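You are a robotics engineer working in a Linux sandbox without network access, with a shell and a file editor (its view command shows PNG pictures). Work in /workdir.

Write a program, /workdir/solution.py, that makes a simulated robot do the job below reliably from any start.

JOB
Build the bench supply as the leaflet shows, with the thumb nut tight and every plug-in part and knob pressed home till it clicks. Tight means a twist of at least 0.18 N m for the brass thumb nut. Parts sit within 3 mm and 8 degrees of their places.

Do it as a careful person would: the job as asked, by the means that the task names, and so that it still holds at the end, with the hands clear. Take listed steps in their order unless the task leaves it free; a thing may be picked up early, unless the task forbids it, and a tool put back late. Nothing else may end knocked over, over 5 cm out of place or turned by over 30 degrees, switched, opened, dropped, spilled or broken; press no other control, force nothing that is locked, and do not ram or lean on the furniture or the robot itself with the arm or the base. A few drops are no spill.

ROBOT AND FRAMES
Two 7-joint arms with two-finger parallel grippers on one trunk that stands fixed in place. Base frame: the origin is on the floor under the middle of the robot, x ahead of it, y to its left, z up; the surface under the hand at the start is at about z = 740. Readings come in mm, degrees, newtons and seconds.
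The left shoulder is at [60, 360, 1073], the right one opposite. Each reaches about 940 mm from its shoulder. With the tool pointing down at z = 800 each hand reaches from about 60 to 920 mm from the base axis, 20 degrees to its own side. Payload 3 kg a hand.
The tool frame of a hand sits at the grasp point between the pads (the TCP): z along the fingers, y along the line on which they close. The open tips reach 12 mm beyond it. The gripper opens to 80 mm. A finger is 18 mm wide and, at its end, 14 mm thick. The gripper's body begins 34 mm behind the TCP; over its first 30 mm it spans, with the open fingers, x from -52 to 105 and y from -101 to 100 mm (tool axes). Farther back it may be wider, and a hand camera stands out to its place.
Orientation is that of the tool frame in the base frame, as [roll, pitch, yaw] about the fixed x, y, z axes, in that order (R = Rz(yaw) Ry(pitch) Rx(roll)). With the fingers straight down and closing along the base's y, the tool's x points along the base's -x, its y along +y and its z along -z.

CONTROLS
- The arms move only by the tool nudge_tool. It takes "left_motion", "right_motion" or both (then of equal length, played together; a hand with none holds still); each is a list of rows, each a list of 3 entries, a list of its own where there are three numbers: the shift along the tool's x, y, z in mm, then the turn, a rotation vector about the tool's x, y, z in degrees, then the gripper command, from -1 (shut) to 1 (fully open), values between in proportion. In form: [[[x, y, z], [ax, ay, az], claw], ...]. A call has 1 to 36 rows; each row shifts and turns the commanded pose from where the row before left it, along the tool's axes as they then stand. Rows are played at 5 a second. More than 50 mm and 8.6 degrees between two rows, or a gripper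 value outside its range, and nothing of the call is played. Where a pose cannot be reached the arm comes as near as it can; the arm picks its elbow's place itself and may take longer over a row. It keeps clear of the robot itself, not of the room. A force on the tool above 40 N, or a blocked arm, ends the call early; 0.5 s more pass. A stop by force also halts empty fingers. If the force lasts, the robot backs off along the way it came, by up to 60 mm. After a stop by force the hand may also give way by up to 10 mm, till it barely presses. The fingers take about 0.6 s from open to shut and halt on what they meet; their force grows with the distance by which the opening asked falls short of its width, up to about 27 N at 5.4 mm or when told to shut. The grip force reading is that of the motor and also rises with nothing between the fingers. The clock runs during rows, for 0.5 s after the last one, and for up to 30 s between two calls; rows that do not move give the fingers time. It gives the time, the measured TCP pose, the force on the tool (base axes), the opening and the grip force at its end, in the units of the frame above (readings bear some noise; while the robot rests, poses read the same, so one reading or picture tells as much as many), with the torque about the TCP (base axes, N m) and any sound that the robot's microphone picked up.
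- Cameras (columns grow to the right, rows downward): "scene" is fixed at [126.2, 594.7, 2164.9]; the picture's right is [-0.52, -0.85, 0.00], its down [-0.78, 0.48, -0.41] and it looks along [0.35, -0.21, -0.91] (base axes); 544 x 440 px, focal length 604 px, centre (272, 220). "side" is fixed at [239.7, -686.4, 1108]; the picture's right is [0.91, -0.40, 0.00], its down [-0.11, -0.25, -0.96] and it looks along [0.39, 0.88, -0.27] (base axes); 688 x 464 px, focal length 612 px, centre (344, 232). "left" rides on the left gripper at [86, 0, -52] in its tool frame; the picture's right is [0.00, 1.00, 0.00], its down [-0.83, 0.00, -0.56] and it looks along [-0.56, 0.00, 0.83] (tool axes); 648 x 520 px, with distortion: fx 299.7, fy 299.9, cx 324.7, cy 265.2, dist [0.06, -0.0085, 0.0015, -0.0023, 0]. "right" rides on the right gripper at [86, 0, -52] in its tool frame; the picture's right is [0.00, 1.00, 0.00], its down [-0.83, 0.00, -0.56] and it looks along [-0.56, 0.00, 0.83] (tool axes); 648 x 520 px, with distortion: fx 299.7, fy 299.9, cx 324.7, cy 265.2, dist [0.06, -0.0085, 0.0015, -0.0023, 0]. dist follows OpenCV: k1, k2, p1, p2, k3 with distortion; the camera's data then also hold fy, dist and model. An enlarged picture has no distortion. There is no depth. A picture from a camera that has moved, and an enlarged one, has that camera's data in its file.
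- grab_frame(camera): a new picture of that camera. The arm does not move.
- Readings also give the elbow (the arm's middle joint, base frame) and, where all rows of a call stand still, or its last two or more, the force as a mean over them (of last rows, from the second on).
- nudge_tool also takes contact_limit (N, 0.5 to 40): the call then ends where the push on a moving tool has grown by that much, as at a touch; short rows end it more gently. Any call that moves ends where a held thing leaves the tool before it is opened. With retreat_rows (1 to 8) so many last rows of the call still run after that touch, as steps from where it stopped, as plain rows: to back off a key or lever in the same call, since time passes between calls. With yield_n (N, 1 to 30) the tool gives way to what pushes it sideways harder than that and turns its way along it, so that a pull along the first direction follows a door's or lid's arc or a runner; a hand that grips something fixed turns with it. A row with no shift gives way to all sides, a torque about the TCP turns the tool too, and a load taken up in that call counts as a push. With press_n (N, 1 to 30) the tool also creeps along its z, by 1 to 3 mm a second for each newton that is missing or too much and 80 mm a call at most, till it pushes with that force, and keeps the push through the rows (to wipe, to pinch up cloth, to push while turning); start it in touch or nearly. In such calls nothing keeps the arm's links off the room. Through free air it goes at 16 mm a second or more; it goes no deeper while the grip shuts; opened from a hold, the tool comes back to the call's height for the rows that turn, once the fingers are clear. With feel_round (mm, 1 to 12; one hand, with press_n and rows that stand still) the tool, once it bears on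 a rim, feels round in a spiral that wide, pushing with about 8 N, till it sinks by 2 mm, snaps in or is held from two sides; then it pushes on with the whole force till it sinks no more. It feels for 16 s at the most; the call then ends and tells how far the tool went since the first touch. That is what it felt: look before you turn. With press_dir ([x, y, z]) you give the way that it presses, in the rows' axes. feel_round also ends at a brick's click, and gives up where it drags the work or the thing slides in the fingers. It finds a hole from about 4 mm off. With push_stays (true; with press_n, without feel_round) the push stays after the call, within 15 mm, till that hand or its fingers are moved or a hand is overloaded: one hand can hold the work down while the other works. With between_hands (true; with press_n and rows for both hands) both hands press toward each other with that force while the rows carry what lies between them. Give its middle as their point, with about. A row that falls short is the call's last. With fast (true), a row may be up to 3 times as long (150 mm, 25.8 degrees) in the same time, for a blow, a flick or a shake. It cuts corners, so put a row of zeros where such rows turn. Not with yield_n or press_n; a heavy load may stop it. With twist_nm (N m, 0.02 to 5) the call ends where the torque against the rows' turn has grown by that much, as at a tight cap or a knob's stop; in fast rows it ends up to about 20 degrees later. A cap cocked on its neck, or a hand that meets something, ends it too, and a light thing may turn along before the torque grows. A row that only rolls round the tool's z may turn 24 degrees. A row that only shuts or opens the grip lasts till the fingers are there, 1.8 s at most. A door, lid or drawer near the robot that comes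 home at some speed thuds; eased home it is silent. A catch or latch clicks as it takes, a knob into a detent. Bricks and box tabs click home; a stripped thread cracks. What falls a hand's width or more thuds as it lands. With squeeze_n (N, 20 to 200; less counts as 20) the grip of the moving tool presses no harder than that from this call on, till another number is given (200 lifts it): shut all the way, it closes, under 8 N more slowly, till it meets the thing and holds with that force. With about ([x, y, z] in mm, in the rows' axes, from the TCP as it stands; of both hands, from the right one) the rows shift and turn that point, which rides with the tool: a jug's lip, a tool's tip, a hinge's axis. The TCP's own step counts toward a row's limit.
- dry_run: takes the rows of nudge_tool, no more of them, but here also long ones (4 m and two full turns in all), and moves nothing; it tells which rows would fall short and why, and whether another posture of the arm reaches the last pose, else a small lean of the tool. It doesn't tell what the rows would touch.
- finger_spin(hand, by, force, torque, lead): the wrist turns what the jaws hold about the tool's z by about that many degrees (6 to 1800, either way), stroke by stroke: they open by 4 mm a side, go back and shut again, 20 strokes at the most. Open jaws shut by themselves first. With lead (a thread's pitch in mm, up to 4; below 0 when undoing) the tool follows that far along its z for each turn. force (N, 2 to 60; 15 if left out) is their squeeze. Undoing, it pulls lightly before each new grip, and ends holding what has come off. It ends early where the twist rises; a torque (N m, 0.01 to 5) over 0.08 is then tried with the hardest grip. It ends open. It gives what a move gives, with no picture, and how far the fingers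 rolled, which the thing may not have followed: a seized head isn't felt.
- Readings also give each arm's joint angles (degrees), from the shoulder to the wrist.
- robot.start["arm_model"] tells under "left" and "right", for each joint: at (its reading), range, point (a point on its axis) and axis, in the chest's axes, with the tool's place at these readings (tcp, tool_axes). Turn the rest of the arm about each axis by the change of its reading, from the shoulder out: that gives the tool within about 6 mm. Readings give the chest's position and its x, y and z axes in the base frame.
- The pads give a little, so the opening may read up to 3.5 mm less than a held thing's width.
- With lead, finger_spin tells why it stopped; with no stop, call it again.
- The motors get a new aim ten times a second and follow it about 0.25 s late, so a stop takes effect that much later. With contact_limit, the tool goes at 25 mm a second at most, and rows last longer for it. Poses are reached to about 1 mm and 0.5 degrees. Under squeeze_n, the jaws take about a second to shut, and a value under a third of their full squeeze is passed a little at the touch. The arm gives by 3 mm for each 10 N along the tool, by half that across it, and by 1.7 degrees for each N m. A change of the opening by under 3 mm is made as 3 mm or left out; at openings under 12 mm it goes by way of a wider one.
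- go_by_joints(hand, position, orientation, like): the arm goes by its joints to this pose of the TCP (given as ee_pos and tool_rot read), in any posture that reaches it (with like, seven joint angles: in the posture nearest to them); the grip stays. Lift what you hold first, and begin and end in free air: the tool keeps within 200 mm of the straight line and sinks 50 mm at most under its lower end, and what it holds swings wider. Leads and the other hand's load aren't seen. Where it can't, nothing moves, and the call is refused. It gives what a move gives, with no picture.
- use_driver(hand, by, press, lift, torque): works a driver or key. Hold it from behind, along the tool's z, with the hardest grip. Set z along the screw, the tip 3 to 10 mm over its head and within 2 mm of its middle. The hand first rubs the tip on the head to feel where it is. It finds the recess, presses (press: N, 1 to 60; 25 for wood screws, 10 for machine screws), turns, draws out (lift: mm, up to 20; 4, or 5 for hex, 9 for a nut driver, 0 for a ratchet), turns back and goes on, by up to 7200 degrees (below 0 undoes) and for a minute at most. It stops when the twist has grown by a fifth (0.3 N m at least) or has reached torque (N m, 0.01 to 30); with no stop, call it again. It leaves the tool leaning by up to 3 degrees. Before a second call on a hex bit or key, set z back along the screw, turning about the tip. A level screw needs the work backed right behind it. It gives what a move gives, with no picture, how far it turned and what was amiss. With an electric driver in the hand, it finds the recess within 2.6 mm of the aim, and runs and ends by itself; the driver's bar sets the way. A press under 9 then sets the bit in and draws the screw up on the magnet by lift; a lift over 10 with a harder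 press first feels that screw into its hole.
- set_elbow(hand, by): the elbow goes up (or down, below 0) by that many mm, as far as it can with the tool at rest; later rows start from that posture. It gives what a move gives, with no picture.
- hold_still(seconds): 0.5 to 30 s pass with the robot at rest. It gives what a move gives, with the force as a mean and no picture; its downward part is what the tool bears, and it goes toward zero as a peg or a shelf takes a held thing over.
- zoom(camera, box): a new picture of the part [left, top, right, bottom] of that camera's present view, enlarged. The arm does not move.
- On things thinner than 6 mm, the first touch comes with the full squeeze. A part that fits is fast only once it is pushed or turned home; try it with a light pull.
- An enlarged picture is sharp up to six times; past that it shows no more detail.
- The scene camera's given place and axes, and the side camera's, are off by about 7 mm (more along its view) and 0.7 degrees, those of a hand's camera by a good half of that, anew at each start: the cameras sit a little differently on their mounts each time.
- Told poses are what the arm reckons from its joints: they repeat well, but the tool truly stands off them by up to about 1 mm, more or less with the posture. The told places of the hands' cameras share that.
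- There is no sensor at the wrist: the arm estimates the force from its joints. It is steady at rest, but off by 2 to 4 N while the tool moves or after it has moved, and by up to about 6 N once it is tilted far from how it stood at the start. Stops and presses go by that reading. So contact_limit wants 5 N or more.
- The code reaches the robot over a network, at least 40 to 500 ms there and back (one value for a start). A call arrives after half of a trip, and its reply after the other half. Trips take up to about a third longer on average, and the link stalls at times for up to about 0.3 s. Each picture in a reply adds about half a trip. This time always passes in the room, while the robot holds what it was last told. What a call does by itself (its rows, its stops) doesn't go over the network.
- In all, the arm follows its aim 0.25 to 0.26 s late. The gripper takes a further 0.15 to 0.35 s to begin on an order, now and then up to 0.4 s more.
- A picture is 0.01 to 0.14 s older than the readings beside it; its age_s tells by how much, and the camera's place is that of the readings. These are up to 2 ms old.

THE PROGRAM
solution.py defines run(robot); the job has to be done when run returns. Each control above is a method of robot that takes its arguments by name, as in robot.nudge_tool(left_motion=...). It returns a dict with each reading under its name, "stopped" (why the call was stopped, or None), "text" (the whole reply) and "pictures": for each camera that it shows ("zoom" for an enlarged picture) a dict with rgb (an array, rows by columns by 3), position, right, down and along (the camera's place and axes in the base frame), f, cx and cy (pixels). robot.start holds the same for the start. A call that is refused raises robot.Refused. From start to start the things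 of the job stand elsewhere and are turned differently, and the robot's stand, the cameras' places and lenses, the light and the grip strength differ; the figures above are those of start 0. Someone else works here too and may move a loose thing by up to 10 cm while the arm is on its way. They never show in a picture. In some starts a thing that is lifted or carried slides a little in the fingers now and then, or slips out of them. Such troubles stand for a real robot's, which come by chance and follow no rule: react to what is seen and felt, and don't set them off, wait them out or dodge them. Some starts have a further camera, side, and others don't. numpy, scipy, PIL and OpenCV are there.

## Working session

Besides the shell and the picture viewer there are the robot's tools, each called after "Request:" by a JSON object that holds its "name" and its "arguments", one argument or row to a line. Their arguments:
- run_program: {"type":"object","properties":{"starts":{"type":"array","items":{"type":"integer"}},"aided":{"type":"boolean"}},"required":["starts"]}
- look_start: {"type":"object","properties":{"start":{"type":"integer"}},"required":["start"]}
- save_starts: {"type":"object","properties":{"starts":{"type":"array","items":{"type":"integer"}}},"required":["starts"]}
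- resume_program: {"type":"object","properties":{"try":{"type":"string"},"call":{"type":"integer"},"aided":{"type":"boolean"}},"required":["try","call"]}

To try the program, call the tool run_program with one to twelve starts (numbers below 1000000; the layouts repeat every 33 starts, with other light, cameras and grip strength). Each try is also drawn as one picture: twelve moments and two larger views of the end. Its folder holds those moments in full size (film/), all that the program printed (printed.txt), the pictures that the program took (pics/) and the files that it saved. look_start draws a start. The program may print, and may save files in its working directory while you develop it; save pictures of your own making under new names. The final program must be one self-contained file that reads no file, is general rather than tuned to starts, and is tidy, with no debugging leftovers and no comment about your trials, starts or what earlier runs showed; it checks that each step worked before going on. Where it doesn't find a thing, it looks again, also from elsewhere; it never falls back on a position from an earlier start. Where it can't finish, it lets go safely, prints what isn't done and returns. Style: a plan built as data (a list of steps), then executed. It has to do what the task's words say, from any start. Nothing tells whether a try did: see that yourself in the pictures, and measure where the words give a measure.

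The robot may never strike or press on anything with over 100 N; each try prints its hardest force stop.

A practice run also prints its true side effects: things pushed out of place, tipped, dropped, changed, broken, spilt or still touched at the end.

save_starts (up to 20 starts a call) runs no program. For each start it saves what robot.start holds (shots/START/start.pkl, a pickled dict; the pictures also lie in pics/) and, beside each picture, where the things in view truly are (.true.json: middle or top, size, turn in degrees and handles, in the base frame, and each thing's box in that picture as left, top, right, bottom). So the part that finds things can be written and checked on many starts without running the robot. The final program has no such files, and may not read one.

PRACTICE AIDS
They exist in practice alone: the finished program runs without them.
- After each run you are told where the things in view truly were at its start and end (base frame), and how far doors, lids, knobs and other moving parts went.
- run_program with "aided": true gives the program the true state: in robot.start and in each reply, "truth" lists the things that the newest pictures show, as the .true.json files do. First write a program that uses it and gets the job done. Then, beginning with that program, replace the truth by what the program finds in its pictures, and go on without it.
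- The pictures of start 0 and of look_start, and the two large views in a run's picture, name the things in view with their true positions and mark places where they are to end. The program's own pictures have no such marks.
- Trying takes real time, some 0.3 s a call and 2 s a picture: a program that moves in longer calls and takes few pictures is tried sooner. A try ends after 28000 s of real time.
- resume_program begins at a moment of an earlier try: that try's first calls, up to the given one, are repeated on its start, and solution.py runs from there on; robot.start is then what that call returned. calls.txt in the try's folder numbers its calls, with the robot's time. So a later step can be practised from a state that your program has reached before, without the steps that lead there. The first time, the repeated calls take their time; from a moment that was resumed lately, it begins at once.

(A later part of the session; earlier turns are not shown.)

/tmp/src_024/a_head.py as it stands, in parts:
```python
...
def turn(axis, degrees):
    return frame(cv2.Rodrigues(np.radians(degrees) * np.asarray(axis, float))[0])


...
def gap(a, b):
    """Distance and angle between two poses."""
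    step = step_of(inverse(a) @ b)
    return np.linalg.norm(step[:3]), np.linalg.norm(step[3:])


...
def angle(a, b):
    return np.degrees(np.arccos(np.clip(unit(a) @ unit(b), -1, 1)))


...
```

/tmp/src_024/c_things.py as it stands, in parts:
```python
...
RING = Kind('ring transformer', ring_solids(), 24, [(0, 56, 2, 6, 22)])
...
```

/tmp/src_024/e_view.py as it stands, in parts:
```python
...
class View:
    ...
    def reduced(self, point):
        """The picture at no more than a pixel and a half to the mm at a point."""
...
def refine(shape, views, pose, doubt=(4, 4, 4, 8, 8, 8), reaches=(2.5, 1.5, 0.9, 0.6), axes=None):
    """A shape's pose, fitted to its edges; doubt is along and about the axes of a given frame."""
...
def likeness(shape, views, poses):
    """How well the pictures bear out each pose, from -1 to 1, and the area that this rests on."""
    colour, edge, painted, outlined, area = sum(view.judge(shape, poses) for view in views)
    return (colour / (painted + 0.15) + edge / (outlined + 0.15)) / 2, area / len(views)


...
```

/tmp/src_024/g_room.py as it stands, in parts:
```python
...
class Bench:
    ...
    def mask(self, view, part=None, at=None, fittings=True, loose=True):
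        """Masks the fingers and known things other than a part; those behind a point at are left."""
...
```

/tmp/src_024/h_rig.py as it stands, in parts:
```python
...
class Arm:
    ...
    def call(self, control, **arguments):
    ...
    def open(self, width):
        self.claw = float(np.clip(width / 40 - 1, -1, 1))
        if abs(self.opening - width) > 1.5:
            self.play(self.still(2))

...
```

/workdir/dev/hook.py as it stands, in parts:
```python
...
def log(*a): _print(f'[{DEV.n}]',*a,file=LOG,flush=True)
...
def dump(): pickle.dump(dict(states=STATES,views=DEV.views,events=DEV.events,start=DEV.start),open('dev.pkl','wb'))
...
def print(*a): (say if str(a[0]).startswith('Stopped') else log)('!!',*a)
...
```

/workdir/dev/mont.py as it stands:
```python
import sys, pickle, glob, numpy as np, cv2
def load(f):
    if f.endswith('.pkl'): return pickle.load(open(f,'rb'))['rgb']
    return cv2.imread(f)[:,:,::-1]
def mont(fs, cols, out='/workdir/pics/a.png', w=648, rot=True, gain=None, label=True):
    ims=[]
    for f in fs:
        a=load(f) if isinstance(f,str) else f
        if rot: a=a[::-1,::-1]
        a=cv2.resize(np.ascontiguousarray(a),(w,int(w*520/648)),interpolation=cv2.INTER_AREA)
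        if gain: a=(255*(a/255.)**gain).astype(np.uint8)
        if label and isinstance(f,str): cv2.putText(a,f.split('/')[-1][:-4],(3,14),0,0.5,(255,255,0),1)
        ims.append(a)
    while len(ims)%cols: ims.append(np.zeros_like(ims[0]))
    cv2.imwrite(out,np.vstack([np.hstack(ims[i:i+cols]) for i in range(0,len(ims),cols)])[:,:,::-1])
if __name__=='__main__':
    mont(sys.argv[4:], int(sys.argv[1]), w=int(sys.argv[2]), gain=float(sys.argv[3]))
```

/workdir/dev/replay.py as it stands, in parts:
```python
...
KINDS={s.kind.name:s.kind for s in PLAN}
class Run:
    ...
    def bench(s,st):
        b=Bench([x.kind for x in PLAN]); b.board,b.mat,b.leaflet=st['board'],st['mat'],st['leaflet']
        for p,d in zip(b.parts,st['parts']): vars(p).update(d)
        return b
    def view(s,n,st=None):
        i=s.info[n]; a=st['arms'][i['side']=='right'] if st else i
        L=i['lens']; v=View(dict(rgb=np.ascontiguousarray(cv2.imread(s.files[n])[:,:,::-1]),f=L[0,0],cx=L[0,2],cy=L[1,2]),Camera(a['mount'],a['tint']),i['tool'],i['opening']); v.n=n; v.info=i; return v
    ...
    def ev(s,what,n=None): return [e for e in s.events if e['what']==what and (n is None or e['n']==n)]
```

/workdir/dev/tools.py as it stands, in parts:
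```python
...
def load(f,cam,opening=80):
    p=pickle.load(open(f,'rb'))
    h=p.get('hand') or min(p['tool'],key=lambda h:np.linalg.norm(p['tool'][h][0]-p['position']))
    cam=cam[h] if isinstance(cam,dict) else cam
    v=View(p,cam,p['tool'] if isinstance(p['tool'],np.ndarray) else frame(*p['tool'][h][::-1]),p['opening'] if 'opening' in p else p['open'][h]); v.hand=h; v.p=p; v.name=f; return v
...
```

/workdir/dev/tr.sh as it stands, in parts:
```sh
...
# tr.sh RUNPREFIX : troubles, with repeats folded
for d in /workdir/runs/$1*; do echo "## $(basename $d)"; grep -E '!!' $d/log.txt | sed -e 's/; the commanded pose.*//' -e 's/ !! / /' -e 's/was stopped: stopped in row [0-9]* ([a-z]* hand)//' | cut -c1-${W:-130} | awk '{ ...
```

```bash
cd /workdir && cat src/e_view.py; cat dev/replay.py
```

```text
# ---------------------------------------------------------------- pictures

@dataclass
class Camera:
    """A hand's camera: its pose in the tool's frame, and the tint of the bench in its pictures."""
    mount: np.ndarray
    tint: np.ndarray = None


class View:
    """An undistorted picture, with a mask of the pixels that may be used."""

    def __init__(self, picture, camera, tool, opening):
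        self.camera, self.tool, self.opening, self.rgb = camera, tool, opening, picture['rgb']
        self.lens = np.array([[picture['f'], 0, picture['cx']], [0, picture['f'], picture['cy']], [0, 0, 1]])
        self.size = np.array(self.rgb.shape[1::-1])
        self.free = np.zeros(self.rgb.shape[:2], np.uint8)
        self.unhide()

    @property
    def pose(self):
        return self.tool @ self.camera.mount

    def pixels(self, points):
        """Where points that are given in the camera's frame show."""
        points = points @ self.lens.T
        return points[..., :2] / np.maximum(points[..., 2:], 5)

    def project(self, points):
        return self.pixels(carry(inverse(self.pose), points))

    def shows(self, pixels):
        column, row = np.moveaxis(np.clip(pixels + 0.5, 0, self.size - 1).astype(int), -1, 0)
        return self.free[row, column] > 0

    def unhide(self):
        self.free[3:-3, 3:-3] = 1

    def hide(self, solids, pose, margin=1.0):
        """Masks where solids show, and a margin (mm) round them."""
        for solid in solids:
            points = carry(inverse(self.pose) @ pose, solid.corners)
            if points[:, 2].max() > 10:
                outline = cv2.convexHull(self.pixels(points).astype(np.int32))
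                width = 2 * margin * self.lens[0, 0] / max(points[:, 2].mean(), 40)
                cv2.fillConvexPoly(self.free, outline, 0)
                cv2.polylines(self.free, [outline], True, 0, int(width) + 3)

    def keep(self, solid, pose):
        """Masks all but where the top of a solid shows."""
        low, high = solid.corners.min(0), solid.corners.max(0)
        column, row = np.meshgrid(*map(np.arange, self.size))
        seen = inverse(pose) @ self.pose
        rays = np.dstack([column, row, np.ones_like(row)]) @ (seen[:3, :3] @ np.linalg.inv(self.lens)).T
        hits = seen[:2, 3] + rays[..., :2] * (high[2] - seen[2, 3]) / np.minimum(rays[..., 2:], -1e-6)
        self.free &= ((low[:2] < hits) & (hits < high[:2])).all(2)

    def bench_tint(self):
        """The colour cast, for a picture that shows mostly bench."""
        rgb = cv2.GaussianBlur(self.rgb.astype(np.float32), (0, 0), 0.7) + 4
        return np.median((rgb / rgb[..., 1:2])[self.free > 0], axis=0) / [0.82, 1, 1.2]

    def reduced(self, point):
        """The picture at no more than a pixel and a half to the mm at a point."""
        factor = int(self.lens[0, 0] / np.linalg.norm(point - self.pose[:3, 3]) / 1.5 + 1)
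        if factor == 1:
            return self
        width, height = self.size // factor
        rgb, free = (cv2.resize(image[:height * factor, :width * factor], (width, height),
                                interpolation=cv2.INTER_AREA) for image in (self.rgb, self.free))
        cx, cy = (self.lens[:2, 2] + 0.5) / factor - 0.5
        view = View(dict(rgb=rgb, f=self.lens[0, 0] / factor, cx=cx, cy=cy), self.camera, self.tool, self.opening)
        view.free &= free
        return view

    @cached_property
    def tones(self):
        return cv2.GaussianBlur(np.sqrt(self.rgb / np.float32(255)), (0, 0), 0.8)

    @cached_property
    def strokes(self):
        """How plainly an edge runs through each pixel: cosine and sine of twice its normal's angle."""
        across, down = (cv2.Sobel(self.tones, cv2.CV_32F, *order, scale=1 / 8) for order in ((1, 0), (0, 1)))
        xx, yy, xy = (across ** 2).sum(2), (down ** 2).sum(2), (across * down).sum(2)
        strokes = np.dstack([xx - yy, 2 * xy]) / (xx + yy + 0.012 ** 2)[..., None]
        return (127 * cv2.GaussianBlur(strokes, (0, 0), 1.0)).astype(np.int8)

    @cached_property
    def evidence(self):
        """For each pixel and paint, how far the pixel speaks for it or against it."""
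        rgb = cv2.GaussianBlur(self.rgb.astype(np.float32), (0, 0), 0.7) + 4
        hue, saturation, light = cv2.split(cv2.cvtColor(rgb / np.float32(self.camera.tint), cv2.COLOR_RGB2HSV))
        hue = (hue + 60) % 360 - 60

        def within(values, limits, softness):
            return (np.minimum(values - limits[0], limits[1] - values) / softness + 0.5).clip(0, 1)

        def tinted(paint):
            return within(hue, paint.hue, 8) * within(saturation, paint.saturation, 0.1)

        bench = tinted(BENCH) > 0.5
        light /= np.median(light[bench] if bench.mean() > 0.08 else light) / 1.15
        bench = tinted(BENCH) * within(light, BENCH.light, 0.2)
        layers = []
        for name, paint in PAINTS.items():
            alike = tinted(paint) * within(light, paint.light, 0.3)
            if name == 'black':
                alike = np.maximum(alike, 0.8 * within(light, (-1, 0.45), 0.2))
            layers.append(127 * (alike - (1 - alike) * (0.6 + bench * (paint.contrast - 0.6))))
        return np.dstack([layer.astype(np.int8) for layer in layers + [0 * hue]])

    def judge(self, shape, poses):
        """For each pose of a shape: sums of colour and edge evidence, their counts, and its area."""
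        seen = (inverse(self.pose) @ poses).astype(np.float32)
        eyes = -np.einsum('nij,ni->nj', seen[:, :3, :3], seen[:, :3, 3]) - shape.middle
        numbers, aspect = np.unique((eyes @ DIRECTIONS.T).argmax(1), return_inverse=True)
        edges, faces, halos, areas = (np.array(column) for column in zip(*map(shape.aspect, numbers)))
        lens = self.lens.astype(np.float32) @ seen[:, :3]

        def locate(points):
            spots = lens[:, :, :3] @ points.transpose(0, 2, 1) + lens[:, :, 3:]
            spots = spots[:, :2] / np.maximum(spots[:, 2:], 5)
            column, row = (np.clip(spots[:, k] + 0.5, 0, self.size[k] - 1).astype(np.int32) for k in (0, 1))
            index = row * self.size[0] + column
            return spots, index, self.free.ravel()[index].astype(np.float32)

        chosen = faces[aspect]
        _, index, painted = locate(shape.face[chosen])
        colour = self.evidence.ravel()[index * self.evidence.shape[2] + shape.paint[chosen]] * painted
        _, index, around = locate(halos[aspect])
        spill = self.evidence.ravel()[index * self.evidence.shape[2] + shape.main_paint].clip(0) * around
        chosen = edges[aspect]
        spots, index, outlined = locate(shape.edge[chosen])
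        run = lens[:, :, :3] @ shape.along[chosen].transpose(0, 2, 1)
        x, y = (run[:, k] - spots[:, k] * run[:, 2] for k in (0, 1))
        strokes = self.strokes.reshape(-1, 2)[index]
        edge = (strokes[..., 0] * (y * y - x * x) - strokes[..., 1] * (2 * x * y)) / (x * x + y * y + 1e-3)
        return np.array([(colour.mean(1) - 1.2 * spill.mean(1)) / 127, (edge * outlined).mean(1) / 127,
                         painted.mean(1), outlined.mean(1), areas[aspect]])

    def match(self, shape, seen, reach):
        """Looks for a shape's edges within reach (mm) of where they should show.

        Gives the edge samples, the pixels found for them, the normals there in mm a pixel, and
        how many samples were looked for."""
        shown, _ = shape.edges_from(inverse(seen)[:3, 3], lambda points: self.shows(self.pixels(carry(seen, points))))
        points = shape.edge[shown]
        if not len(points):
            return points, np.zeros((0, 2)), np.zeros((0, 2)), 0
        ahead = carry(seen, points)
        pixels = self.pixels(ahead)
        along = unit(self.pixels(carry(seen, points + 0.1 * shape.along[shown])) - pixels)
        normal = along[:, ::-1] * [-1, 1]
        grain = ahead[:, 2:] / self.lens[0, 0]
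        span = np.maximum(reach / grain, 1.6)
        steps = np.arange(-span.max() - 1, span.max() + 1.5, 0.5)
        profile = 0
        for aside in (-1.5, 0, 1.5):
            line = ((pixels + aside * along)[:, None] + steps[:, None] * normal[:, None]).astype(np.float32)
            profile += cv2.remap(self.tones, line, None, cv2.INTER_LINEAR, borderMode=cv2.BORDER_REPLICATE) / 3
        slope = np.linalg.norm(profile[:, 2:] - profile[:, :-2], axis=2)
        before, here, after, steps = slope[:, :-2], slope[:, 1:-1], slope[:, 2:], steps[2:-2]
        appeal = np.minimum(here, 0.06) * (here > before) * (here >= after) * (here > 0.012)
        appeal *= np.exp(-0.5 * (steps / (0.6 * span)) ** 2) * (abs(steps) <= span)
        best = np.arange(len(points)), appeal.argmax(1)
        before, here, after = before[best], here[best], after[best]
        offset = steps[best[1]] + 0.25 * (before - after) / np.minimum(before - 2 * here + after, -1e-9)
        pixels = pixels + normal * offset[:, None]
        found = (appeal[best] > 0) & self.shows(pixels)
        return points[found], pixels[found], (normal * grain)[found], len(points)


def fit_edges(pairs, seen_with, doubt, reaches):
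    """Finds the unknowns that lay the edges of shapes onto those of pictures.

    pairs are (view, shape); seen_with(unknowns) gives each shape's pose in its camera's frame;
    doubt is how far each unknown may lie from zero. Also gives the share of edges that fit."""
    doubt = np.asarray(doubt, float)
    unknowns, support = np.zeros(len(doubt)), 0.0
    for reach in reaches:
        matches = [view.match(shape, seen, reach) for (view, shape), seen in zip(pairs, seen_with(unknowns))]

        def misses(values):
            return np.concatenate([((view.pixels(carry(seen, points)) - pixels) * normals).sum(1)
                                   for (view, _), seen, (points, pixels, normals, _)
                                   in zip(pairs, seen_with(values), matches)])
        miss = misses(unknowns)
        if len(miss) < 12:
            return unknowns, 0.0
        slopes = np.transpose([misses(unknowns + step) - miss for step in np.eye(len(doubt)) * 0.01]) / 0.01
        grain = np.concatenate([np.linalg.norm(normals, axis=1) for _, _, normals, _ in matches])
        step = np.zeros(len(doubt))
        for _ in range(6):
            weight = 3 / (1 + ((miss + slopes @ step) / (0.25 * reach + 0.3 * grain)) ** 2)
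            step = -np.linalg.solve(slopes.T * weight @ slopes + np.diag(doubt ** -2),
                                    slopes.T * weight @ miss + unknowns / doubt ** 2)
        unknowns = unknowns + step
        support = (abs(miss + slopes @ step) < 0.25 + 0.6 * grain).sum() / sum(match[3] for match in matches)
    return unknowns, support


def refine(shape, views, pose, doubt=(4, 4, 4, 8, 8, 8), reaches=(2.5, 1.5, 0.9, 0.6), axes=None):
    """A shape's pose, fitted to its edges; doubt is along and about the axes of a given frame."""
    pivot = frame(None if axes is None else axes[:3, :3], pose[:3, 3])
    eyes, rest = [inverse(view.pose) @ pivot for view in views], inverse(pivot) @ pose
    step, support = fit_edges([(view, shape) for view in views],
                              lambda step: [eye @ nudged(step) @ rest for eye in eyes], doubt, reaches)
    return pivot @ nudged(step) @ rest, support


def likeness(shape, views, poses):
    """How well the pictures bear out each pose, from -1 to 1, and the area that this rests on."""
    colour, edge, painted, outlined, area = sum(view.judge(shape, poses) for view in views)
    return (colour / (painted + 0.15) + edge / (outlined + 0.15)) / 2, area / len(views)


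def jittered(poses, spread, random, axes=None):
    """Poses shifted and turned at random about their own origins, along the axes of a frame."""
    axes = np.eye(3) if axes is None else axes[:3, :3]
    steps = random.normal(size=(len(poses), 6)) * spread
    moved = poses.copy()
    moved[:, :3, :3] = Rotation.from_rotvec(steps[:, 3:] @ axes.T, degrees=True).as_matrix() @ poses[:, :3, :3]
    moved[:, :3, 3] += steps[:, :3] @ axes.T
    return moved


def climb(merit, seeds, spread, keep=10, settle=None, axes=None, apart=None):
    """Improves the best unlike ones of many poses by random trials; gives them, the best first."""
    random = np.random.default_rng(0)
    settle = settle or (lambda poses: poses)
    seeds = settle(np.array(seeds))
    scores = np.concatenate([merit(seeds[k:k + 2000]) for k in range(0, len(seeds), 2000)])
    chosen = []
    for index in np.argsort(-scores)[:600]:
        if len(chosen) < keep and not (apart and chosen and not apart(seeds[index], seeds[chosen])):
            chosen.append(index)
    poses, scores = seeds[chosen], scores[chosen]
    for scale in (1, 1, 0.7, 0.7, 0.5, 0.4, 0.3, 0.2, 0.15):
        used = random.random((len(poses) * 30, 6)) < 0.6
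        trials = settle(jittered(np.repeat(poses, 30, axis=0), scale * used * spread, random, axes))
        trial_scores = merit(trials).reshape(len(poses), 30)
        best = trial_scores.argmax(1)
        better = trial_scores.max(1) > scores
        poses[better] = trials.reshape(-1, 30, 4, 4)[better, best[better]]
        scores = np.maximum(scores, trial_scores.max(1))
    order = np.argsort(-scores)
    return poses[order], scores[order]
from tools import *
KINDS={s.kind.name:s.kind for s in PLAN}
class Run:
    def __init__(s,name):
        s.dir=sorted(glob.glob(f'/workdir/runs/{name}*'.replace('/*','')))[0]; s.d=pickle.load(open(s.dir+'/dev.pkl','rb')); s.info={v['n']:v for v in s.d['views']}; s.events=s.d['events']; s.states=s.d['states']
        s.files=dict(zip(sorted(s.info),sorted(glob.glob(s.dir+'/pics/*_zoom.png'),key=lambda f:int(f.split('/')[-1].split('_')[0]))[-len(s.info):]))
    def bench(s,st):
        b=Bench([x.kind for x in PLAN]); b.board,b.mat,b.leaflet=st['board'],st['mat'],st['leaflet']
        for p,d in zip(b.parts,st['parts']): vars(p).update(d)
        return b
    def view(s,n,st=None):
        i=s.info[n]; a=st['arms'][i['side']=='right'] if st else i
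        L=i['lens']; v=View(dict(rgb=np.ascontiguousarray(cv2.imread(s.files[n])[:,:,::-1]),f=L[0,0],cx=L[0,2],cy=L[1,2]),Camera(a['mount'],a['tint']),i['tool'],i['opening']); v.n=n; v.info=i; return v
    def job(s,st):
        start=dict(s.d['start']); start['pictures']={k:{**p,'rgb':np.zeros(p['shape'],np.uint8)} for k,p in start['pictures'].items()}
        class R: pass
        r=R(); r.start=start; j=Job(r,PLAN); b=j.bench; b.board,b.mat,b.leaflet=st['board'],st['mat'],st['leaflet']
        for p,d in zip(b.parts,st['parts']): vars(p).update(d)
        for a,d in zip((j.left,j.right),st['arms']):
            a.camera.mount,a.camera.tint,a.claw,a.hold=d['mount'],d['tint'],d['claw'],d['hold']; a.load=None if d['load'] is None else b.parts[d['load']]
            if 'readings' in st: a.readings.update(st['readings'])
        return j
    def ev(s,what,n=None): return [e for e in s.events if e['what']==what and (n is None or e['n']==n)]
```

```bash
cd /workdir && grep -n "passed its limit" runs/024_start16/log.txt | cut -c1-230 | sed -e 's/stopped in//' ; awk '{n=substr($1,2)+0} n>=1122 && n<=1129' runs/024_start16/log.txt | cut -c1-170; N=$(grep "at 86 N" runs/024_start16/log.txt | head -1 | sed -e 's/^\[\([0-9]*\)\].*/\1/'); awk -v a=$N '{n=substr($1,2)+0} n>=a-9 && n<=a+1' runs/024_start16/log.txt | cut -c1-190
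```

```text
1420:[1129]    nudge_tool left n3  t2569 p[544.7 163.  802. ] r[ 180.     0.9 -178.8] F[-2.7  1.9  7.2] q o21.6 g23.5  row 2 (left hand): the force on the tool passed its limit at 45 N (the readings are from after the st
1481:[1173]    nudge_tool left n3  t2701 p[550.6 166.5 798.7] r[-179.4    0.6 -175.2] F[0.4 1.6 0.7] q o21.9 g23.3  row 3 (left hand): the force on the tool passed its limit at 55 N (the readings are from after the stop)
1548:[1223]    nudge_tool left n3  t2843 p[547.4 162.2 806.9] r[-179.4    1.1  177. ] F[-2.7  0.7  5.5] q o21.8 g22.7  row 2 (left hand): the force on the tool passed its limit at 47 N (the readings are from after the st
1616:[1275]    nudge_tool left n3  t3019 p[548.3 160.6 806.8] r[-178.6    1.   176.7] F[-4.4  0.7  9.5] q o21.8 g23.0  row 3 (left hand): the force on the tool passed its limit at 40 N (the readings are from after the st
1709:[1343]    nudge_tool left n3  t3237 p[549.  159.3 802.1] r[179.9   0.9 177.7] F[-0.8  1.1  3.6] q o21.6 g23.4  row 3 (left hand): the force on the tool passed its limit at 86 N (the readings are from after the stop)
1871:[1463]    nudge_tool left n3  t3593 p[552.5 164.7 802.8] r[180.   -0.1 175.1] F[-0.6  1.6  0.6] q o21.8 g23.5  row 3 (left hand): the force on the tool passed its limit at 55 N (the readings are from after the stop)
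1932:[1507]    nudge_tool left n3  t3723 p[545.4 156.2 800.9] r[-179.8    0.8  179.8] F[-3.3  4.3  6.5] q o21.8 g22.8  row 3 (left hand): the force on the tool passed its limit at 41 N (the readings are from after the st
2033:[1583]    nudge_tool left n3  t3951 p[543.1 156.3 798.4] r[179.8   0.7 173.3] F[-0.4  2.2  0.7] q o21.9 g23.3  row 3 (left hand): the force on the tool passed its limit at 40 N (the readings are from after the stop)
[1122]    nudge_tool left n5 {'press_n': 12, 'press_dir': [0.0, 0.0, 1.0], 'feel_round': 2.5} t2558 p[544.5 162.5 802.1] r[ 180.     0.1 -179.4] F[-3.4 -1.8  9.6] q o21.6
[1123]    nudge_tool left n3  t2560 p[544.7 162.7 802.1] r[ 179.8   -0.1 -178.9] F[-4.7 -0.6 15.4] q o21.6 g23.5  
[1124]    nudge_tool left n3  t2561 p[544.7 162.7 802.1] r[ 179.9    0.1 -178.9] F[-4.  -0.7 20. ] q o21.6 g24.0  
[1125]    nudge_tool left n3  t2563 p[544.7 162.7 802.1] r[-180.     0.3 -178.9] F[-3.5 -1.1 23.5] q o21.6 g23.1  
[1126]    nudge_tool left n3  t2564 p[544.7 162.7 802. ] r[-180.     0.5 -178.9] F[-3.5 -1.3 29.7] q o21.6 g23.0  
[1127]    nudge_tool left n3  t2566 p[544.7 162.8 802. ] r[-180.     0.6 -178.9] F[-5.3 -0.5 34.5] q o21.6 g23.0  
[1128]    nudge_tool left n3  t2568 p[544.7 162.8 802. ] r[-179.9    0.8 -178.9] F[-4.2 -1.2 38.3] q o21.6 g23.3  
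[1129]    nudge_tool left n3  t2569 p[544.7 163.  802. ] r[ 180.     0.9 -178.8] F[-2.7  1.9  7.2] q o21.6 g23.5 stopped in row 2 (left hand): the force on the tool passe
[1334]    nudge_tool left n5 {'press_n': 12, 'press_dir': [0.01, 0.0, 1.0], 'feel_round': 2.5} t3207 p[550.9 162.1 807.3] r[-179.9    0.4  178.5] F[1.7 0.  9. ] q o21.6 g23.3  the left tool 
[1335]    nudge_tool left n3  t3208 p[550.8 162.1 807.3] r[180.    0.7 177.6] F[-1.8  3.5 14.5] q o21.6 g23.1  
[1336]    nudge_tool left n3  t3210 p[550.7 162.1 807.3] r[180.    0.9 177.6] F[-2.3  3.6 20.5] q o21.6 g23.0  
[1337]    nudge_tool left n5 {'press_n': 12, 'press_dir': [0.02, -0.0, 1.0], 'feel_round': 2.5} t3227 p[550.8 159.4 807. ] r[180.    0.3 178.7] F[3.2 1.9 8.2] q o21.6 g23.4  the left tool we
[1338]    nudge_tool left n3  t3229 p[550.7 159.3 807. ] r[179.8   0.6 177.8] F[ 0.3  5.4 14.5] q o21.6 g23.0  
[1339]    nudge_tool left n3  t3231 p[550.6 159.3 807. ] r[179.8   0.8 177.8] F[ 1.1  5.2 18.2] q o21.6 g22.5  
[1340]    nudge_tool left n3  t3232 p[550.5 159.2 807. ] r[179.9   1.  177.8] F[ 0.7  5.3 24.3] q o21.6 g23.1  
[1341]    nudge_tool left n3  t3234 p[550.5 159.1 806.9] r[179.9   1.2 177.7] F[ 1.4  5.1 27.7] q o21.6 g22.9  
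[1342]    nudge_tool left n3  t3235 p[549.5 158.8 805. ] r[179.9   1.1 177.7] F[-0.5  3.9 30.2] q o21.6 g23.0  
[1343]    nudge_tool left n3  t3237 p[549.  159.3 802.1] r[179.9   0.9 177.7] F[-0.8  1.1  3.6] q o21.6 g23.4 stopped in row 3 (left hand): the force on the tool passed its limit at 86 N (th
[1344] held red knob 0.37/0.60 moved [-0.8  0.1 -4.7 -0.2 -1.4  0.1]  0.1s
[1344] held red knob 0.42/0.39 moved [-2.3 -1.  -1.6 -0.6 20.1 -5.5]  0.1s
```

```bash
cd /workdir && awk '{n=substr($1,2)+0} n>=915 && n<=931' runs/024_start6/log.txt | cut -c1-230 | sed -e 's/  */ /g'; cat dev/slips.py; cd dev; python3 slips.py 024 2>&1 | tail -40
```

```text
[915] go_by_joints right n0 t1890 p[ 651.4 -192.9 852.8] r[179.9 -8.8 -3. ] F[ 1. 0.1 -1.5] q[ 17 26 -1 119 -5 25 -156] o33.5 g0.1 
[916] part relay 0.71/0.98 at [ 657.2 -188.5 762.7] moved [0.7 1.1] err[0.2 0.5 0.7] tilt 90.6/90
[916] settled [ 657.1 -188.5 762.4] err[0.1 0.5 0.4] tilt 90.1/90
[916] plan pick right side w26 lean0 c2.8 at [ 651.3 -177. 767.7] g[ -5.3 0. -12.9] 0.1s
[917] nudge_tool right n2 t1892 p[ 651.4 -192.8 852.7] r[-180. -8.8 -3.1] F[ 1.1 0.2 -1.6] q o42.5 g0.1 
[918] go_by_joints right n0 t1894 p[ 650.8 -177.1 812.1] r[179.9 0.3 -63.6] F[-1. 0. -0.9] q[ 16 34 1 111 0 34 -99] o42.5 g0.1 
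[919] part relay 0.71/0.98 at [ 657. -188.5 762.5] moved [0.2 1.5] err[-0. 0.5 0.5] tilt 88.7/90
[919] part relay 0.77/0.97 at [ 656.9 -188.4 762. ] moved [0.5 2.8] err[-0.1 0.6 0. ] tilt 91.5/90
[919] settled [ 657. -188.5 762.3] err[-0. 0.5 0.3] tilt 89.9/90
[919] plan pick right side w26 lean0 c2.5 at [ 651.1 -176.9 767.6] g[ -5.3 0. -12.9] 0.1s
[920] nudge_tool right n2 t1896 p[ 651. -177.1 812.4] r[179.9 0.3 -63.4] F[-1.1 0. -1.1] q o32.5 g0.1 
[921] nudge_tool right n2 t1897 p[ 651.8 -177.1 792. ] r[179.9 -0.2 -62.9] F[-1.2 -0.3 -1.4] q o32.5 g0.0 
[922] nudge_tool right n2 t1898 p[ 650.8 -176.3 793.1] r[179.9 -0.2 -62.9] F[-1. 0.2 -1.7] q o32.5 g0.1 
[923] nudge_tool right n7 {'contact_limit': 8} t1900 p[ 651.6 -177. 767.7] r[179.9 -0.2 -63.4] F[-0.7 0.5 -3.2] q o32.5 g0.0 
[924] nudge_tool right n3 t1902 p[ 651.5 -177. 767.7] r[-179.7 -0.3 -63.4] F[-0.3 0.1 -3.3] q o25.4 g29.1 
[925] nudge_tool right n2 t1903 p[ 651.6 -176.9 812.8] r[-179.6 -0.2 -63.4] F[ 0.1 1.3 -2.3] q o25.4 g29.0 
[926] held relay 0.58/0.99 moved [ 0. -0.1 0. -0. 0.4 -0.2] err[-0.5 -0.5 -0.4] tilt 89.6/90 0.1s
[926] == hand_over relay real 3014s
[927] go_by_joints right n0 t1906 p[517.4 -53.8 835.4] r[ 151.6 -3.5 -164.9] F[-0.3 0.2 -2.7] q[ 27 23 1 125 49 37 -27] o25.4 g28.9 
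[928] go_by_joints right n0 t1910 p[401.9 26.7 871.9] r[-168.7 -50.8 83. ] F[-2.7 -1. -1.1] q[ 38 13 2 139 98 41 44] o0.0 g20.2 stopped (right hand): the held thing left the tool; the commanded pose is now the measu
[928] !! relay: the right hand was stopped: stopped (right hand): the held thing left the tool; the commanded pose is now the measured one
[928] == recover relay real 3022s
[929] nudge_tool left n2 t1911 p[380.6 570.4 989.7] r[-179.8 0. 180. ] F[-0.3 1. 1.4] q o32.2 g0.1 heard: thud, thud
[930] nudge_tool right n2 t1912 p[401.8 26.6 871.8] r[-168.7 -50.7 83.1] F[-2.5 -0.8 -1. ] q o0.0 g20.2 
[931] go_by_joints right n0 t1914 p[ 472.1 -235.6 946.5] r[154.1 -20.4 144.9] F[ 0. 1.2 -1.4] q[ 8 -7 0 149 49 44 10] o0.0 g20.6 
import re,glob,sys,numpy as np
for f in sorted(glob.glob('/workdir/runs/0[12]*/log.txt')):
    L=open(f).read().split('\n')
    for i,l in enumerate(L):
        if 'left the tool' in l and '!!' not in l and ' p[' in l:
            m=re.search(r'^\[(\d+)\] +(\w+) (\w+) n(\d+).* t(\d+) p\[([^\]]*)\] r\[([^\]]*)\]',l); n,call,h=m[1],m[2],m[3]; p=np.array(m[6].split(),float)
            prev=next(k for k in L[i-1::-1] if f' {h} n' in k and ' p[' in k); pp=np.array(re.search(r' p\[([^\]]*)\]',prev)[1].split(),float)
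            stage=next(k for k in L[i::-1] if '==' in k).split('==')[1].split(' real')[0]
            nxt=next((k for k in L[i:] if 'settled' in k),'')
            mm=re.search(r'^\[(\d+)\] +settled \[([^\]]*)\]',nxt); q=np.array(mm[2].split(),float) if mm else np.zeros(3)
            print(f.split('/')[-2][1:],n,call[:5],h[0],stage,'from',pp.round().astype(int),'to',p.round().astype(int),'-> n',mm and mm[1],q.round().astype(int),'d',int(np.linalg.norm((q-p)[:2])))
16_start2 867 go_by r  hand_over terminal from [517  51 817] to [507  51 816] -> n 878 [732 222 760] d 282
16_start7 430 nudge l  pick capacitor from [707 495 771] to [706 494 816] -> n 438 [790 519 763] d 87
16_start9 604 go_by l  fit capacitor from [523  50 862] to [656 140 892] -> n 612 [624  84 780] d 64
16_start9 657 go_by r  hand_over capacitor from [377  20 800] to [400  27 814] -> n 669 [400 -35 757] d 62
17_start2 89 go_by r  hand_over regulator from [410  20 837] to [400  21 846] -> n 103 [ 584 -143  763] d 247
21_start13 293 go_by l  fit regulator from [531  86 859] to [634 129 889] -> n 303 [664 140 787] d 31
21_start14 512 nudge r  pick capacitor from [374 164 756] to [373 164 801] -> n 524 [414 681 751] d 518
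21_start14 535 go_by l  put_down capacitor from [422 686 830] to [454 622 829] -> n 545 [384  81 751] d 545
21_start14 622 go_by r  hand_over capacitor from [380 100 824] to [392  59 838] -> n 636 [406 214 751] d 155
21_start14 698 nudge r  pick relay from [575  42 768] to [575  42 813] -> n 711 [493 -88 761] d 154
21_start9 73 nudge l  fit ring transformer from [721 302 885] to [720 302 856] -> n 82 [725 297 781] d 6
21_start9 278 go_by r  hand_over regulator from [ 693 -143  816] to [580 -30 830] -> n 289 [576 -10 771] d 21
21_start9 1063 go_by l  fit terminal from [400  50 828] to [437  62 832] -> n 1075 [340  15 746] d 107
23_start12 176 nudge r  pick fan from [764  43 770] to [764  42 816] -> n 190 [758  37 761] d 7
23_start18 961 go_by l  fit terminal from [400  50 828] to [445  87 833] -> n 973 [517  46 759] d 82
23_start19 459 go_by l  put_down capacitor from [552 509 812] to [437  57 816] -> n 468 [615 640 751] d 609
23_start2 599 nudge r  pick relay from [476 151 766] to [476 152 811] -> n 612 [456 -44 750] d 196
23_start4 311 go_by r  hand_over regulator from [553 -79 843] to [400  26 876] -> n 528 [310 264 760] d 255
23_start4 842 go_by r  hand_over capacitor from [400  -4 846] to [ 475 -239  940] -> n 855 [397 142 751] d 388
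23_start4 866 go_by r  hand_over capacitor from [386  88 832] to [400  27 871] -> n 880 [400  13 751] d 14
23_start4 1215 go_by l  let_go yellow fuse from [611 285 861] to [430 115 871] -> n None [0 0 0] d 444
23_start6 293 nudge l  fit regulator from [676 150 875] to [676 150 829] -> n None [0 0 0] d 692
24_start13 596 go_by l  fit capacitor from [498  74 842] to [616 146 864] -> n 620 [697 -92 763] d 250
24_start14 229 go_by r  hand_over regulator from [381  96 825] to [387  76 831] -> n 243 [ 667 -194  751] d 389
24_start14 251 nudge r  pick regulator from [ 665 -181  759] to [ 665 -182  804] -> n 259 [339 147 751] d 463
24_start14 394 nudge l  pick capacitor from [743 224 768] to [743 223 813] -> n 403 [469 516 751] d 401
24_start14 501 nudge r  pick capacitor from [373 159 756] to [374 158 802] -> n 513 [414 681 751] d 523
24_start14 755 nudge r  pick relay from [480 -89 768] to [480 -89 813] -> n 763 [425 -80 754] d 55
24_start16 1085 go_by r  put_down red knob from [ 760 -206  831] to [465  65 822] -> n 1096 [455  48 754] d 20
24_start6 215 go_by l  fit regulator from [535  83 862] to [620 152 881] -> n 316 [ 475 -122  758] d 309
24_start6 432 nudge l  fit regulator from [676 149 819] to [677 145 833] -> n 471 [612 399 760] d 262
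24_start6 511 nudge r  pick capacitor from [483 166 768] to [482 166 813] -> n 525 [410 387 751] d 232
24_start6 630 go_by l  fit capacitor from [401  52 830] to [486 101 841] -> n 639 [667 571 763] d 503
24_start6 671 go_by r  hand_over capacitor from [389 -42 796] to [389 -10 802] -> n 685 [433  80 751] d 100
24_start6 803 go_by l  fit capacitor from [496  78 840] to [597 135 858] -> n 817 [568 123 780] d 30
24_start6 928 go_by r  hand_over relay from [517 -54 835] to [402  27 872] -> n None [0 0 0] d 402
24_start7 295 nudge l  pick rectifier from [707 690 762] to [708 690 807] -> n 302 [711 689 748] d 3
24_start9 248 go_by r  hand_over regulator from [547 -14 814] to [502   5 821] -> n 262 [ 703 -150  762] d 254
24_start9 686 go_by l  fit relay from [517  20 856] to [568  32 866] -> n 697 [ 870 -155  749] d 355
24_start9 964 nudge l  pick yellow fuse from [822 441 765] to [821 441 810] -> n 972 [834 420 755] d 23
```

```bash
cd /workdir && cat > dev/slips2.py <<'E'
import re,glob,sys,numpy as np
# slips with the landing place taken from the next find, and exposure per kind of call
for f in sorted(glob.glob('/workdir/runs/02[1-9]*/log.txt')):
    L=open(f).read().split('\n')
    for i,l in enumerate(L):
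        if 'left the tool' in l and '!!' not in l and ' p[' in l:
            m=re.search(r'^\[(\d+)\] +(\w+) (\w+) n(\d+).* t(\d+) p\[([^\]]*)\] r\[([^\]]*)\]',l); n,call,h=m[1],m[2],m[3]; p=np.array(m[6].split(),float)
            prev=next(k for k in L[i-1::-1] if f' {h} n' in k and ' p[' in k); pp=np.array(re.search(r' p\[([^\]]*)\]',prev)[1].split(),float)
            stage=next(k for k in L[i::-1] if '==' in k).split('==')[1].split(' real')[0]
            nxt=next((k for k in L[i:i+30] if re.search(r'find [1-9]',k)),'')
            mm=re.search(r'\d\.\d\d \[([^\]]*)\]',nxt); q=np.array(mm[1].split(),float) if mm else None
            th=[k for k in L[i:i+6] if 'thud' in k]
            print(f.split('/')[-2][1:],n,call[:5],h[0],stage,pp.round().astype(int),'to',p.round().astype(int),'->',None if q is None else (q.astype(int),(q-p)[:2].astype(int)),'thud' if th else '')
E
python3 dev/slips2.py | sed -e 's/array//g' -e 's/  */ /g'
```

```text
21_start13 293 go_by l fit regulator [531 86 859] to [634 129 889] -> (([665, 140, 788]), ([30, 11])) 
21_start14 512 nudge r pick capacitor [374 164 756] to [373 164 801] -> (([384, 80, 750]), ([ 10, -83])) 
21_start14 535 go_by l put_down capacitor [422 686 830] to [454 622 829] -> (([460, 618, 751]), ([ 5, -4])) 
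21_start14 622 go_by r hand_over capacitor [380 100 824] to [392 59 838] -> (([406, 213, 752]), ([ 14, 154])) thud
21_start14 698 nudge r pick relay [575 42 768] to [575 42 813] -> (([568, 39, 763]), ([-7, -3])) 
21_start9 73 nudge l fit ring transformer [721 302 885] to [720 302 856] -> (([725, 297, 782]), ([ 5, -4])) 
21_start9 278 go_by r hand_over regulator [ 693 -143 816] to [580 -30 830] -> (([576, -11, 772]), ([-4, 19])) 
21_start9 1063 go_by l fit terminal [400 50 828] to [437 62 832] -> (([341, 16, 746]), ([-95, -46])) 
23_start12 176 nudge r pick fan [764 43 770] to [764 42 816] -> (([759, 38, 762]), ([-5, -4])) 
23_start18 961 go_by l fit terminal [400 50 828] to [445 87 833] -> (([517, 46, 761]), ([ 71, -41])) 
23_start19 459 go_by l put_down capacitor [552 509 812] to [437 57 816] -> (([439, 60, 750]), ([1, 2])) 
23_start2 599 nudge r pick relay [476 151 766] to [476 152 811] -> (([471, 157, 756]), ([-4, 5])) 
23_start4 311 go_by r hand_over regulator [553 -79 843] to [400 26 876] -> (([497, 167, 765]), ([ 97, 141])) thud
23_start4 842 go_by r hand_over capacitor [400 -4 846] to [ 475 -239 940] -> (([397, 142, 751]), ([-78, 380])) 
23_start4 866 go_by r hand_over capacitor [386 88 832] to [400 27 871] -> (([400, 12, 751]), ([ 0, -15])) thud
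23_start4 1215 go_by l let_go yellow fuse [611 285 861] to [430 115 871] -> None thud
23_start6 293 nudge l fit regulator [676 150 875] to [676 150 829] -> (([587, 142, 797]), ([-88, -8])) 
24_start13 596 go_by l fit capacitor [498 74 842] to [616 146 864] -> None 
24_start14 229 go_by r hand_over regulator [381 96 825] to [387 76 831] -> (([338, 145, 752]), ([-48, 69])) 
24_start14 251 nudge r pick regulator [ 665 -181 759] to [ 665 -182 804] -> (([ 665, -174, 757]), ([0, 7])) 
24_start14 394 nudge l pick capacitor [743 224 768] to [743 223 813] -> (([733, 229, 764]), ([-10, 5])) 
24_start14 501 nudge r pick capacitor [373 159 756] to [374 158 802] -> (([370, 146, 752]), ([ -3, -12])) 
24_start14 755 nudge r pick relay [480 -89 768] to [480 -89 813] -> (([426, -80, 754]), ([-54, 8])) 
24_start16 1085 go_by r put_down red knob [ 760 -206 831] to [465 65 822] -> (([454, 47, 751]), ([-11, -18])) 
24_start6 215 go_by l fit regulator [535 83 862] to [620 152 881] -> (([530, 130, 788]), ([-90, -21])) 
24_start6 432 nudge l fit regulator [676 149 819] to [677 145 833] -> None 
24_start6 511 nudge r pick capacitor [483 166 768] to [482 166 813] -> (([462, 134, 756]), ([-20, -31])) 
24_start6 630 go_by l fit capacitor [401 52 830] to [486 101 841] -> (([433, 80, 750]), ([-53, -21])) 
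24_start6 671 go_by r hand_over capacitor [389 -42 796] to [389 -10 802] -> (([347, -14, 750]), ([-41, -3])) 
24_start6 803 go_by l fit capacitor [496 78 840] to [597 135 858] -> (([568, 123, 780]), ([-29, -12])) 
24_start6 928 go_by r hand_over relay [517 -54 835] to [402 27 872] -> None thud
24_start7 295 nudge l pick rectifier [707 690 762] to [708 690 807] -> (([712, 689, 749]), ([4, 0])) 
24_start9 248 go_by r hand_over regulator [547 -14 814] to [502 5 821] -> (([502, 27, 749]), ([ 0, 22])) 
24_start9 686 go_by l fit relay [517 20 856] to [568 32 866] -> (([493, -7, 752]), ([-75, -39])) 
24_start9 964 nudge l pick yellow fuse [822 441 765] to [821 441 810] -> (([833, 421, 756]), ([ 11, -19])) 
```

```bash
cd /workdir && cat dev/ed.py && cat dev/tools.py | head -40 && cat > dev/k1.py <<'E'
from replay import *
import sys
# support of flipped poses on all recorded close looks
rows=[]
for name in sys.argv[1:]:
    R=Run(name+'/')
    for e in R.ev('part'):
        st=e['state']; b=R.bench(st); kind=KINDS[e['kind']]
        if kind is RING: continue
        part=min((p for p in b.parts if p.kind is kind and p.pose is not None),key=lambda p:gap(p.pose,e['guess'])[0])
        pt=e['guess'][:3,3]
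        views=[b.mask(R.view(n,st),part,pt) for n in e['views']]
        coarse=[v.reduced(pt) for v in views]
        out=[]
        for fl in (np.eye(4),turn(X,180),turn(Y,180)):
            p,s=refine(kind.shape,views,e['pose']@fl,(2,2,1.5,5,5,5),(1.8,1.2,.8,.6))
            out.append((s,likeness(kind.shape,coarse,p[None])[0][0]))
        s0,q0=out[0]; s1,q1=max(out[1:])
        rows.append((name,e['n'],kind.name,len(views),angle(e['pose'][:3,2],Z),s0,q0,s1,q1))
pickle.dump(rows,open(f'/tmp/k1_{sys.argv[1]}.pkl','wb'))
E
cd dev; (python3 k1.py 024_start16 024_start4 024_start5 024_start6 024_start7 024_start8 & python3 k1.py 024_start9 024_start13 024_start14 024_start17 024_start20 024_start22; wait); python3 - <<'E'
import pickle,glob,numpy as np
rows=sum((pickle.load(open(f,'rb')) for f in glob.glob('/tmp/k1_*.pkl')),[])
for k in sorted({r[2] for r in rows}):
  for nm,lo,hi in (('up',0,50),('lying',50,130),('down',130,181)):
    a=np.array([r[5:] for r in rows if r[2]==k and lo<=r[4]<hi])
    if len(a): d=a[:,0]-a[:,2]; print(f'{k:12s}{nm:6s}{len(a):4d} sup {np.percentile(a[:,0],[0,10,50]).round(2)} dsup {np.percentile(d,[0,10,50]).round(2)} dq {np.percentile(a[:,1]-a[:,3],[0,10,50]).round(2)}')
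print([ (r[0][4:],r[1],r[2],r[3],int(r[4]),*np.round(r[5:],2).tolist()) for r in rows if r[7]*1.3+r[8]>r[5]*1.3+r[6]-0.03 and not (r[0].endswith('16') and r[1]>1090)])
E
```

```text
import os,re; os.chdir('/workdir')
def sub(f,a,b):
    s=open(f).read(); assert a in s,(f,a); open(f,'w').write(s.replace(a,b))
def method(f,name,new):
    """replace a def (method or function) by new text"""
    s=open(f).read(); m=re.search(r'^( *)def '+name+r'\(',s,re.M); ind=m.group(1)
    e=re.search(r'^\n*(?= {0,%d}\S)'%len(ind),s[s.index('\n',m.end())+1:],re.M)
    rest=s[s.index('\n',m.end())+1:]
    lines=rest.split('\n'); k=0
    while k<len(lines) and (not lines[k].strip() or len(lines[k])-len(lines[k].lstrip())>len(ind)): k+=1
    while k and not lines[k-1].strip(): k-=1
    open(f,'w').write(s[:m.start()]+new.strip('\n')+'\n'+'\n'.join(lines[k:]))
import sys; sys.path.insert(0,'/workdir/dev')
from lib import *
import pickle, glob, time, json
from mont import mont
np.set_printoptions(precision=2,suppress=True,linewidth=170)
def start_of(n): return pickle.load(open(f'/workdir/shots/{n}/start.pkl','rb'))
def toolpose(r,h): return frame(Rotation.from_euler('xyz',r[h+'_tool_rot'],degrees=True).as_matrix(),r[h+'_ee_pos'])
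def told_pose(p): return frame(Rotation.from_matrix(np.transpose([p['right'],p['down'],p['along']])).as_matrix(),p['position'])
def new_camera(h='left',n=0):
    r=start_of(n); return Camera(inverse(toolpose(r,h))@told_pose(r['pictures'][h]))
def load(f,cam,opening=80):
    p=pickle.load(open(f,'rb'))
    h=p.get('hand') or min(p['tool'],key=lambda h:np.linalg.norm(p['tool'][h][0]-p['position']))
    cam=cam[h] if isinstance(cam,dict) else cam
    v=View(p,cam,p['tool'] if isinstance(p['tool'],np.ndarray) else frame(*p['tool'][h][::-1]),p['opening'] if 'opening' in p else p['open'][h]); v.hand=h; v.p=p; v.name=f; return v
def overlay(v,items,s=1,g=0.7,dim=True,crop=None):
    im=(255*(v.rgb/255.)**g).astype(np.uint8)
    if dim: im[v.free==0]=(im[v.free==0]*0.6).astype(np.uint8)
    im=cv2.resize(im,None,fx=s,fy=s,interpolation=cv2.INTER_CUBIC)
    for it in items:
        shape,pose=it[:2]; col=it[2] if len(it)>2 else (255,0,255)
        sh,_=shape.edges_from((inverse(pose)@v.pose)[:3,3])
        P=carry(pose,shape.edge[sh]); P=P[carry(inverse(v.pose),P)[:,2]>10]
        for u in v.project(P):
            if abs(u).max()<5000: cv2.circle(im,tuple(np.int32((u+.5)*s*16-8)),16,col,-1,cv2.LINE_AA,4)
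    if crop is not None:
        c,r=crop; u=v.project(c)*s; d=r*v.lens[0,0]/carry(inverse(v.pose),c)[2]*s
        M=np.array([[260/d,0,324-u[0]*260/d],[0,260/d,260-u[1]*260/d]]); im=cv2.warpAffine(im,M,(648,520))
    return im
def tpose(t):
    return shift(t['centre'])@turn(Z,t['yaw'])

def fit_params(make,par,free,cases,reaches=(1.2,0.8,0.5,0.4),doubt=(3,3,3,5,5,5),step=1.0):
    """cases: list of [views, pose]; fits shape parameters and the poses"""
    from scipy.spatial import cKDTree
    for reach in reaches:
        S=Shape(make(par),step,6); Sd=[Shape(make({**par,k:par[k]+0.05}),step,30) for k in free]
        trees=[cKDTree(np.c_[s.edge,abs(s.along)*3,(s.left+s.right)*2]) for s in Sd]; t0=cKDTree(S.edge)
        R=[];J=[]
        for ci,c in enumerate(cases):
blue fuse   lying   66 sup [0.85 0.91 0.95] dsup [0.4  0.47 0.55] dq [0.29 0.41 0.56]
capacitor   up       2 sup [0.   0.07 0.35] dsup [-0.09 -0.08 -0.05] dq [0.04 0.05 0.12]
capacitor   lying  301 sup [0.79 0.93 0.96] dsup [0.08 0.13 0.21] dq [0.11 0.16 0.22]
capacitor   down     3 sup [0.72 0.76 0.95] dsup [0.23 0.24 0.28] dq [0.28 0.28 0.32]
clamp disc  up      52 sup [0.83 0.87 0.91] dsup [0.24 0.37 0.58] dq [0.01 0.16 0.36]
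clamp disc  lying    1 sup [0.05 0.05 0.05] dsup [-0. -0. -0.] dq [0.14 0.14 0.14]
fan         lying   47 sup [0.78 0.88 0.98] dsup [-0.01  0.07  0.14] dq [0.08 0.11 0.17]
rectifier   up      45 sup [0.81 0.9  0.95] dsup [-0.07 -0.02  0.03] dq [0.03 0.07 0.26]
red fuse    lying   63 sup [0.82 0.88 0.95] dsup [0.36 0.45 0.57] dq [0.42 0.48 0.62]
red knob    up      62 sup [0.57 0.64 0.89] dsup [-0.24 -0.2   0.16] dq [0.   0.02 0.08]
regulator   up       5 sup [0.38 0.43 0.84] dsup [-0.06 -0.04  0.08] dq [0.01 0.01 0.07]
regulator   lying  103 sup [0.41 0.89 0.95] dsup [-0.07  0.13  0.24] dq [-0.01  0.04  0.11]
relay       up       1 sup [0.33 0.33 0.33] dsup [0. 0. 0.] dq [0.07 0.07 0.07]
relay       lying   88 sup [0.81 0.92 0.99] dsup [-0.08 -0.01  0.  ] dq [0.09 0.15 0.23]
terminal    lying   81 sup [0.88 0.94 0.99] dsup [0.01 0.28 0.35] dq [0.01 0.08 0.12]
thumb nut   up      38 sup [0.69 0.72 0.79] dsup [0.07 0.23 0.29] dq [0.06 0.08 0.15]
white knob  up      37 sup [0.78 0.82 0.88] dsup [0.08 0.12 0.19] dq [0.03 0.09 0.12]
yellow fuse lying   69 sup [0.74 0.87 0.95] dsup [0.22 0.42 0.53] dq [0.4  0.47 0.61]
[('start20', 309, 'rectifier', 1, 1, 0.86, 0.42, 0.9, 0.38), ('start6', 219, 'regulator', 1, 2, 0.38, 0.17, 0.43, 0.15), ('start6', 229, 'regulator', 1, 7, 0.5, 0.17, 0.52, 0.17), ('start6', 807, 'capacitor', 1, 27, 0.71, 0.16, 0.8, 0.13)]
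```

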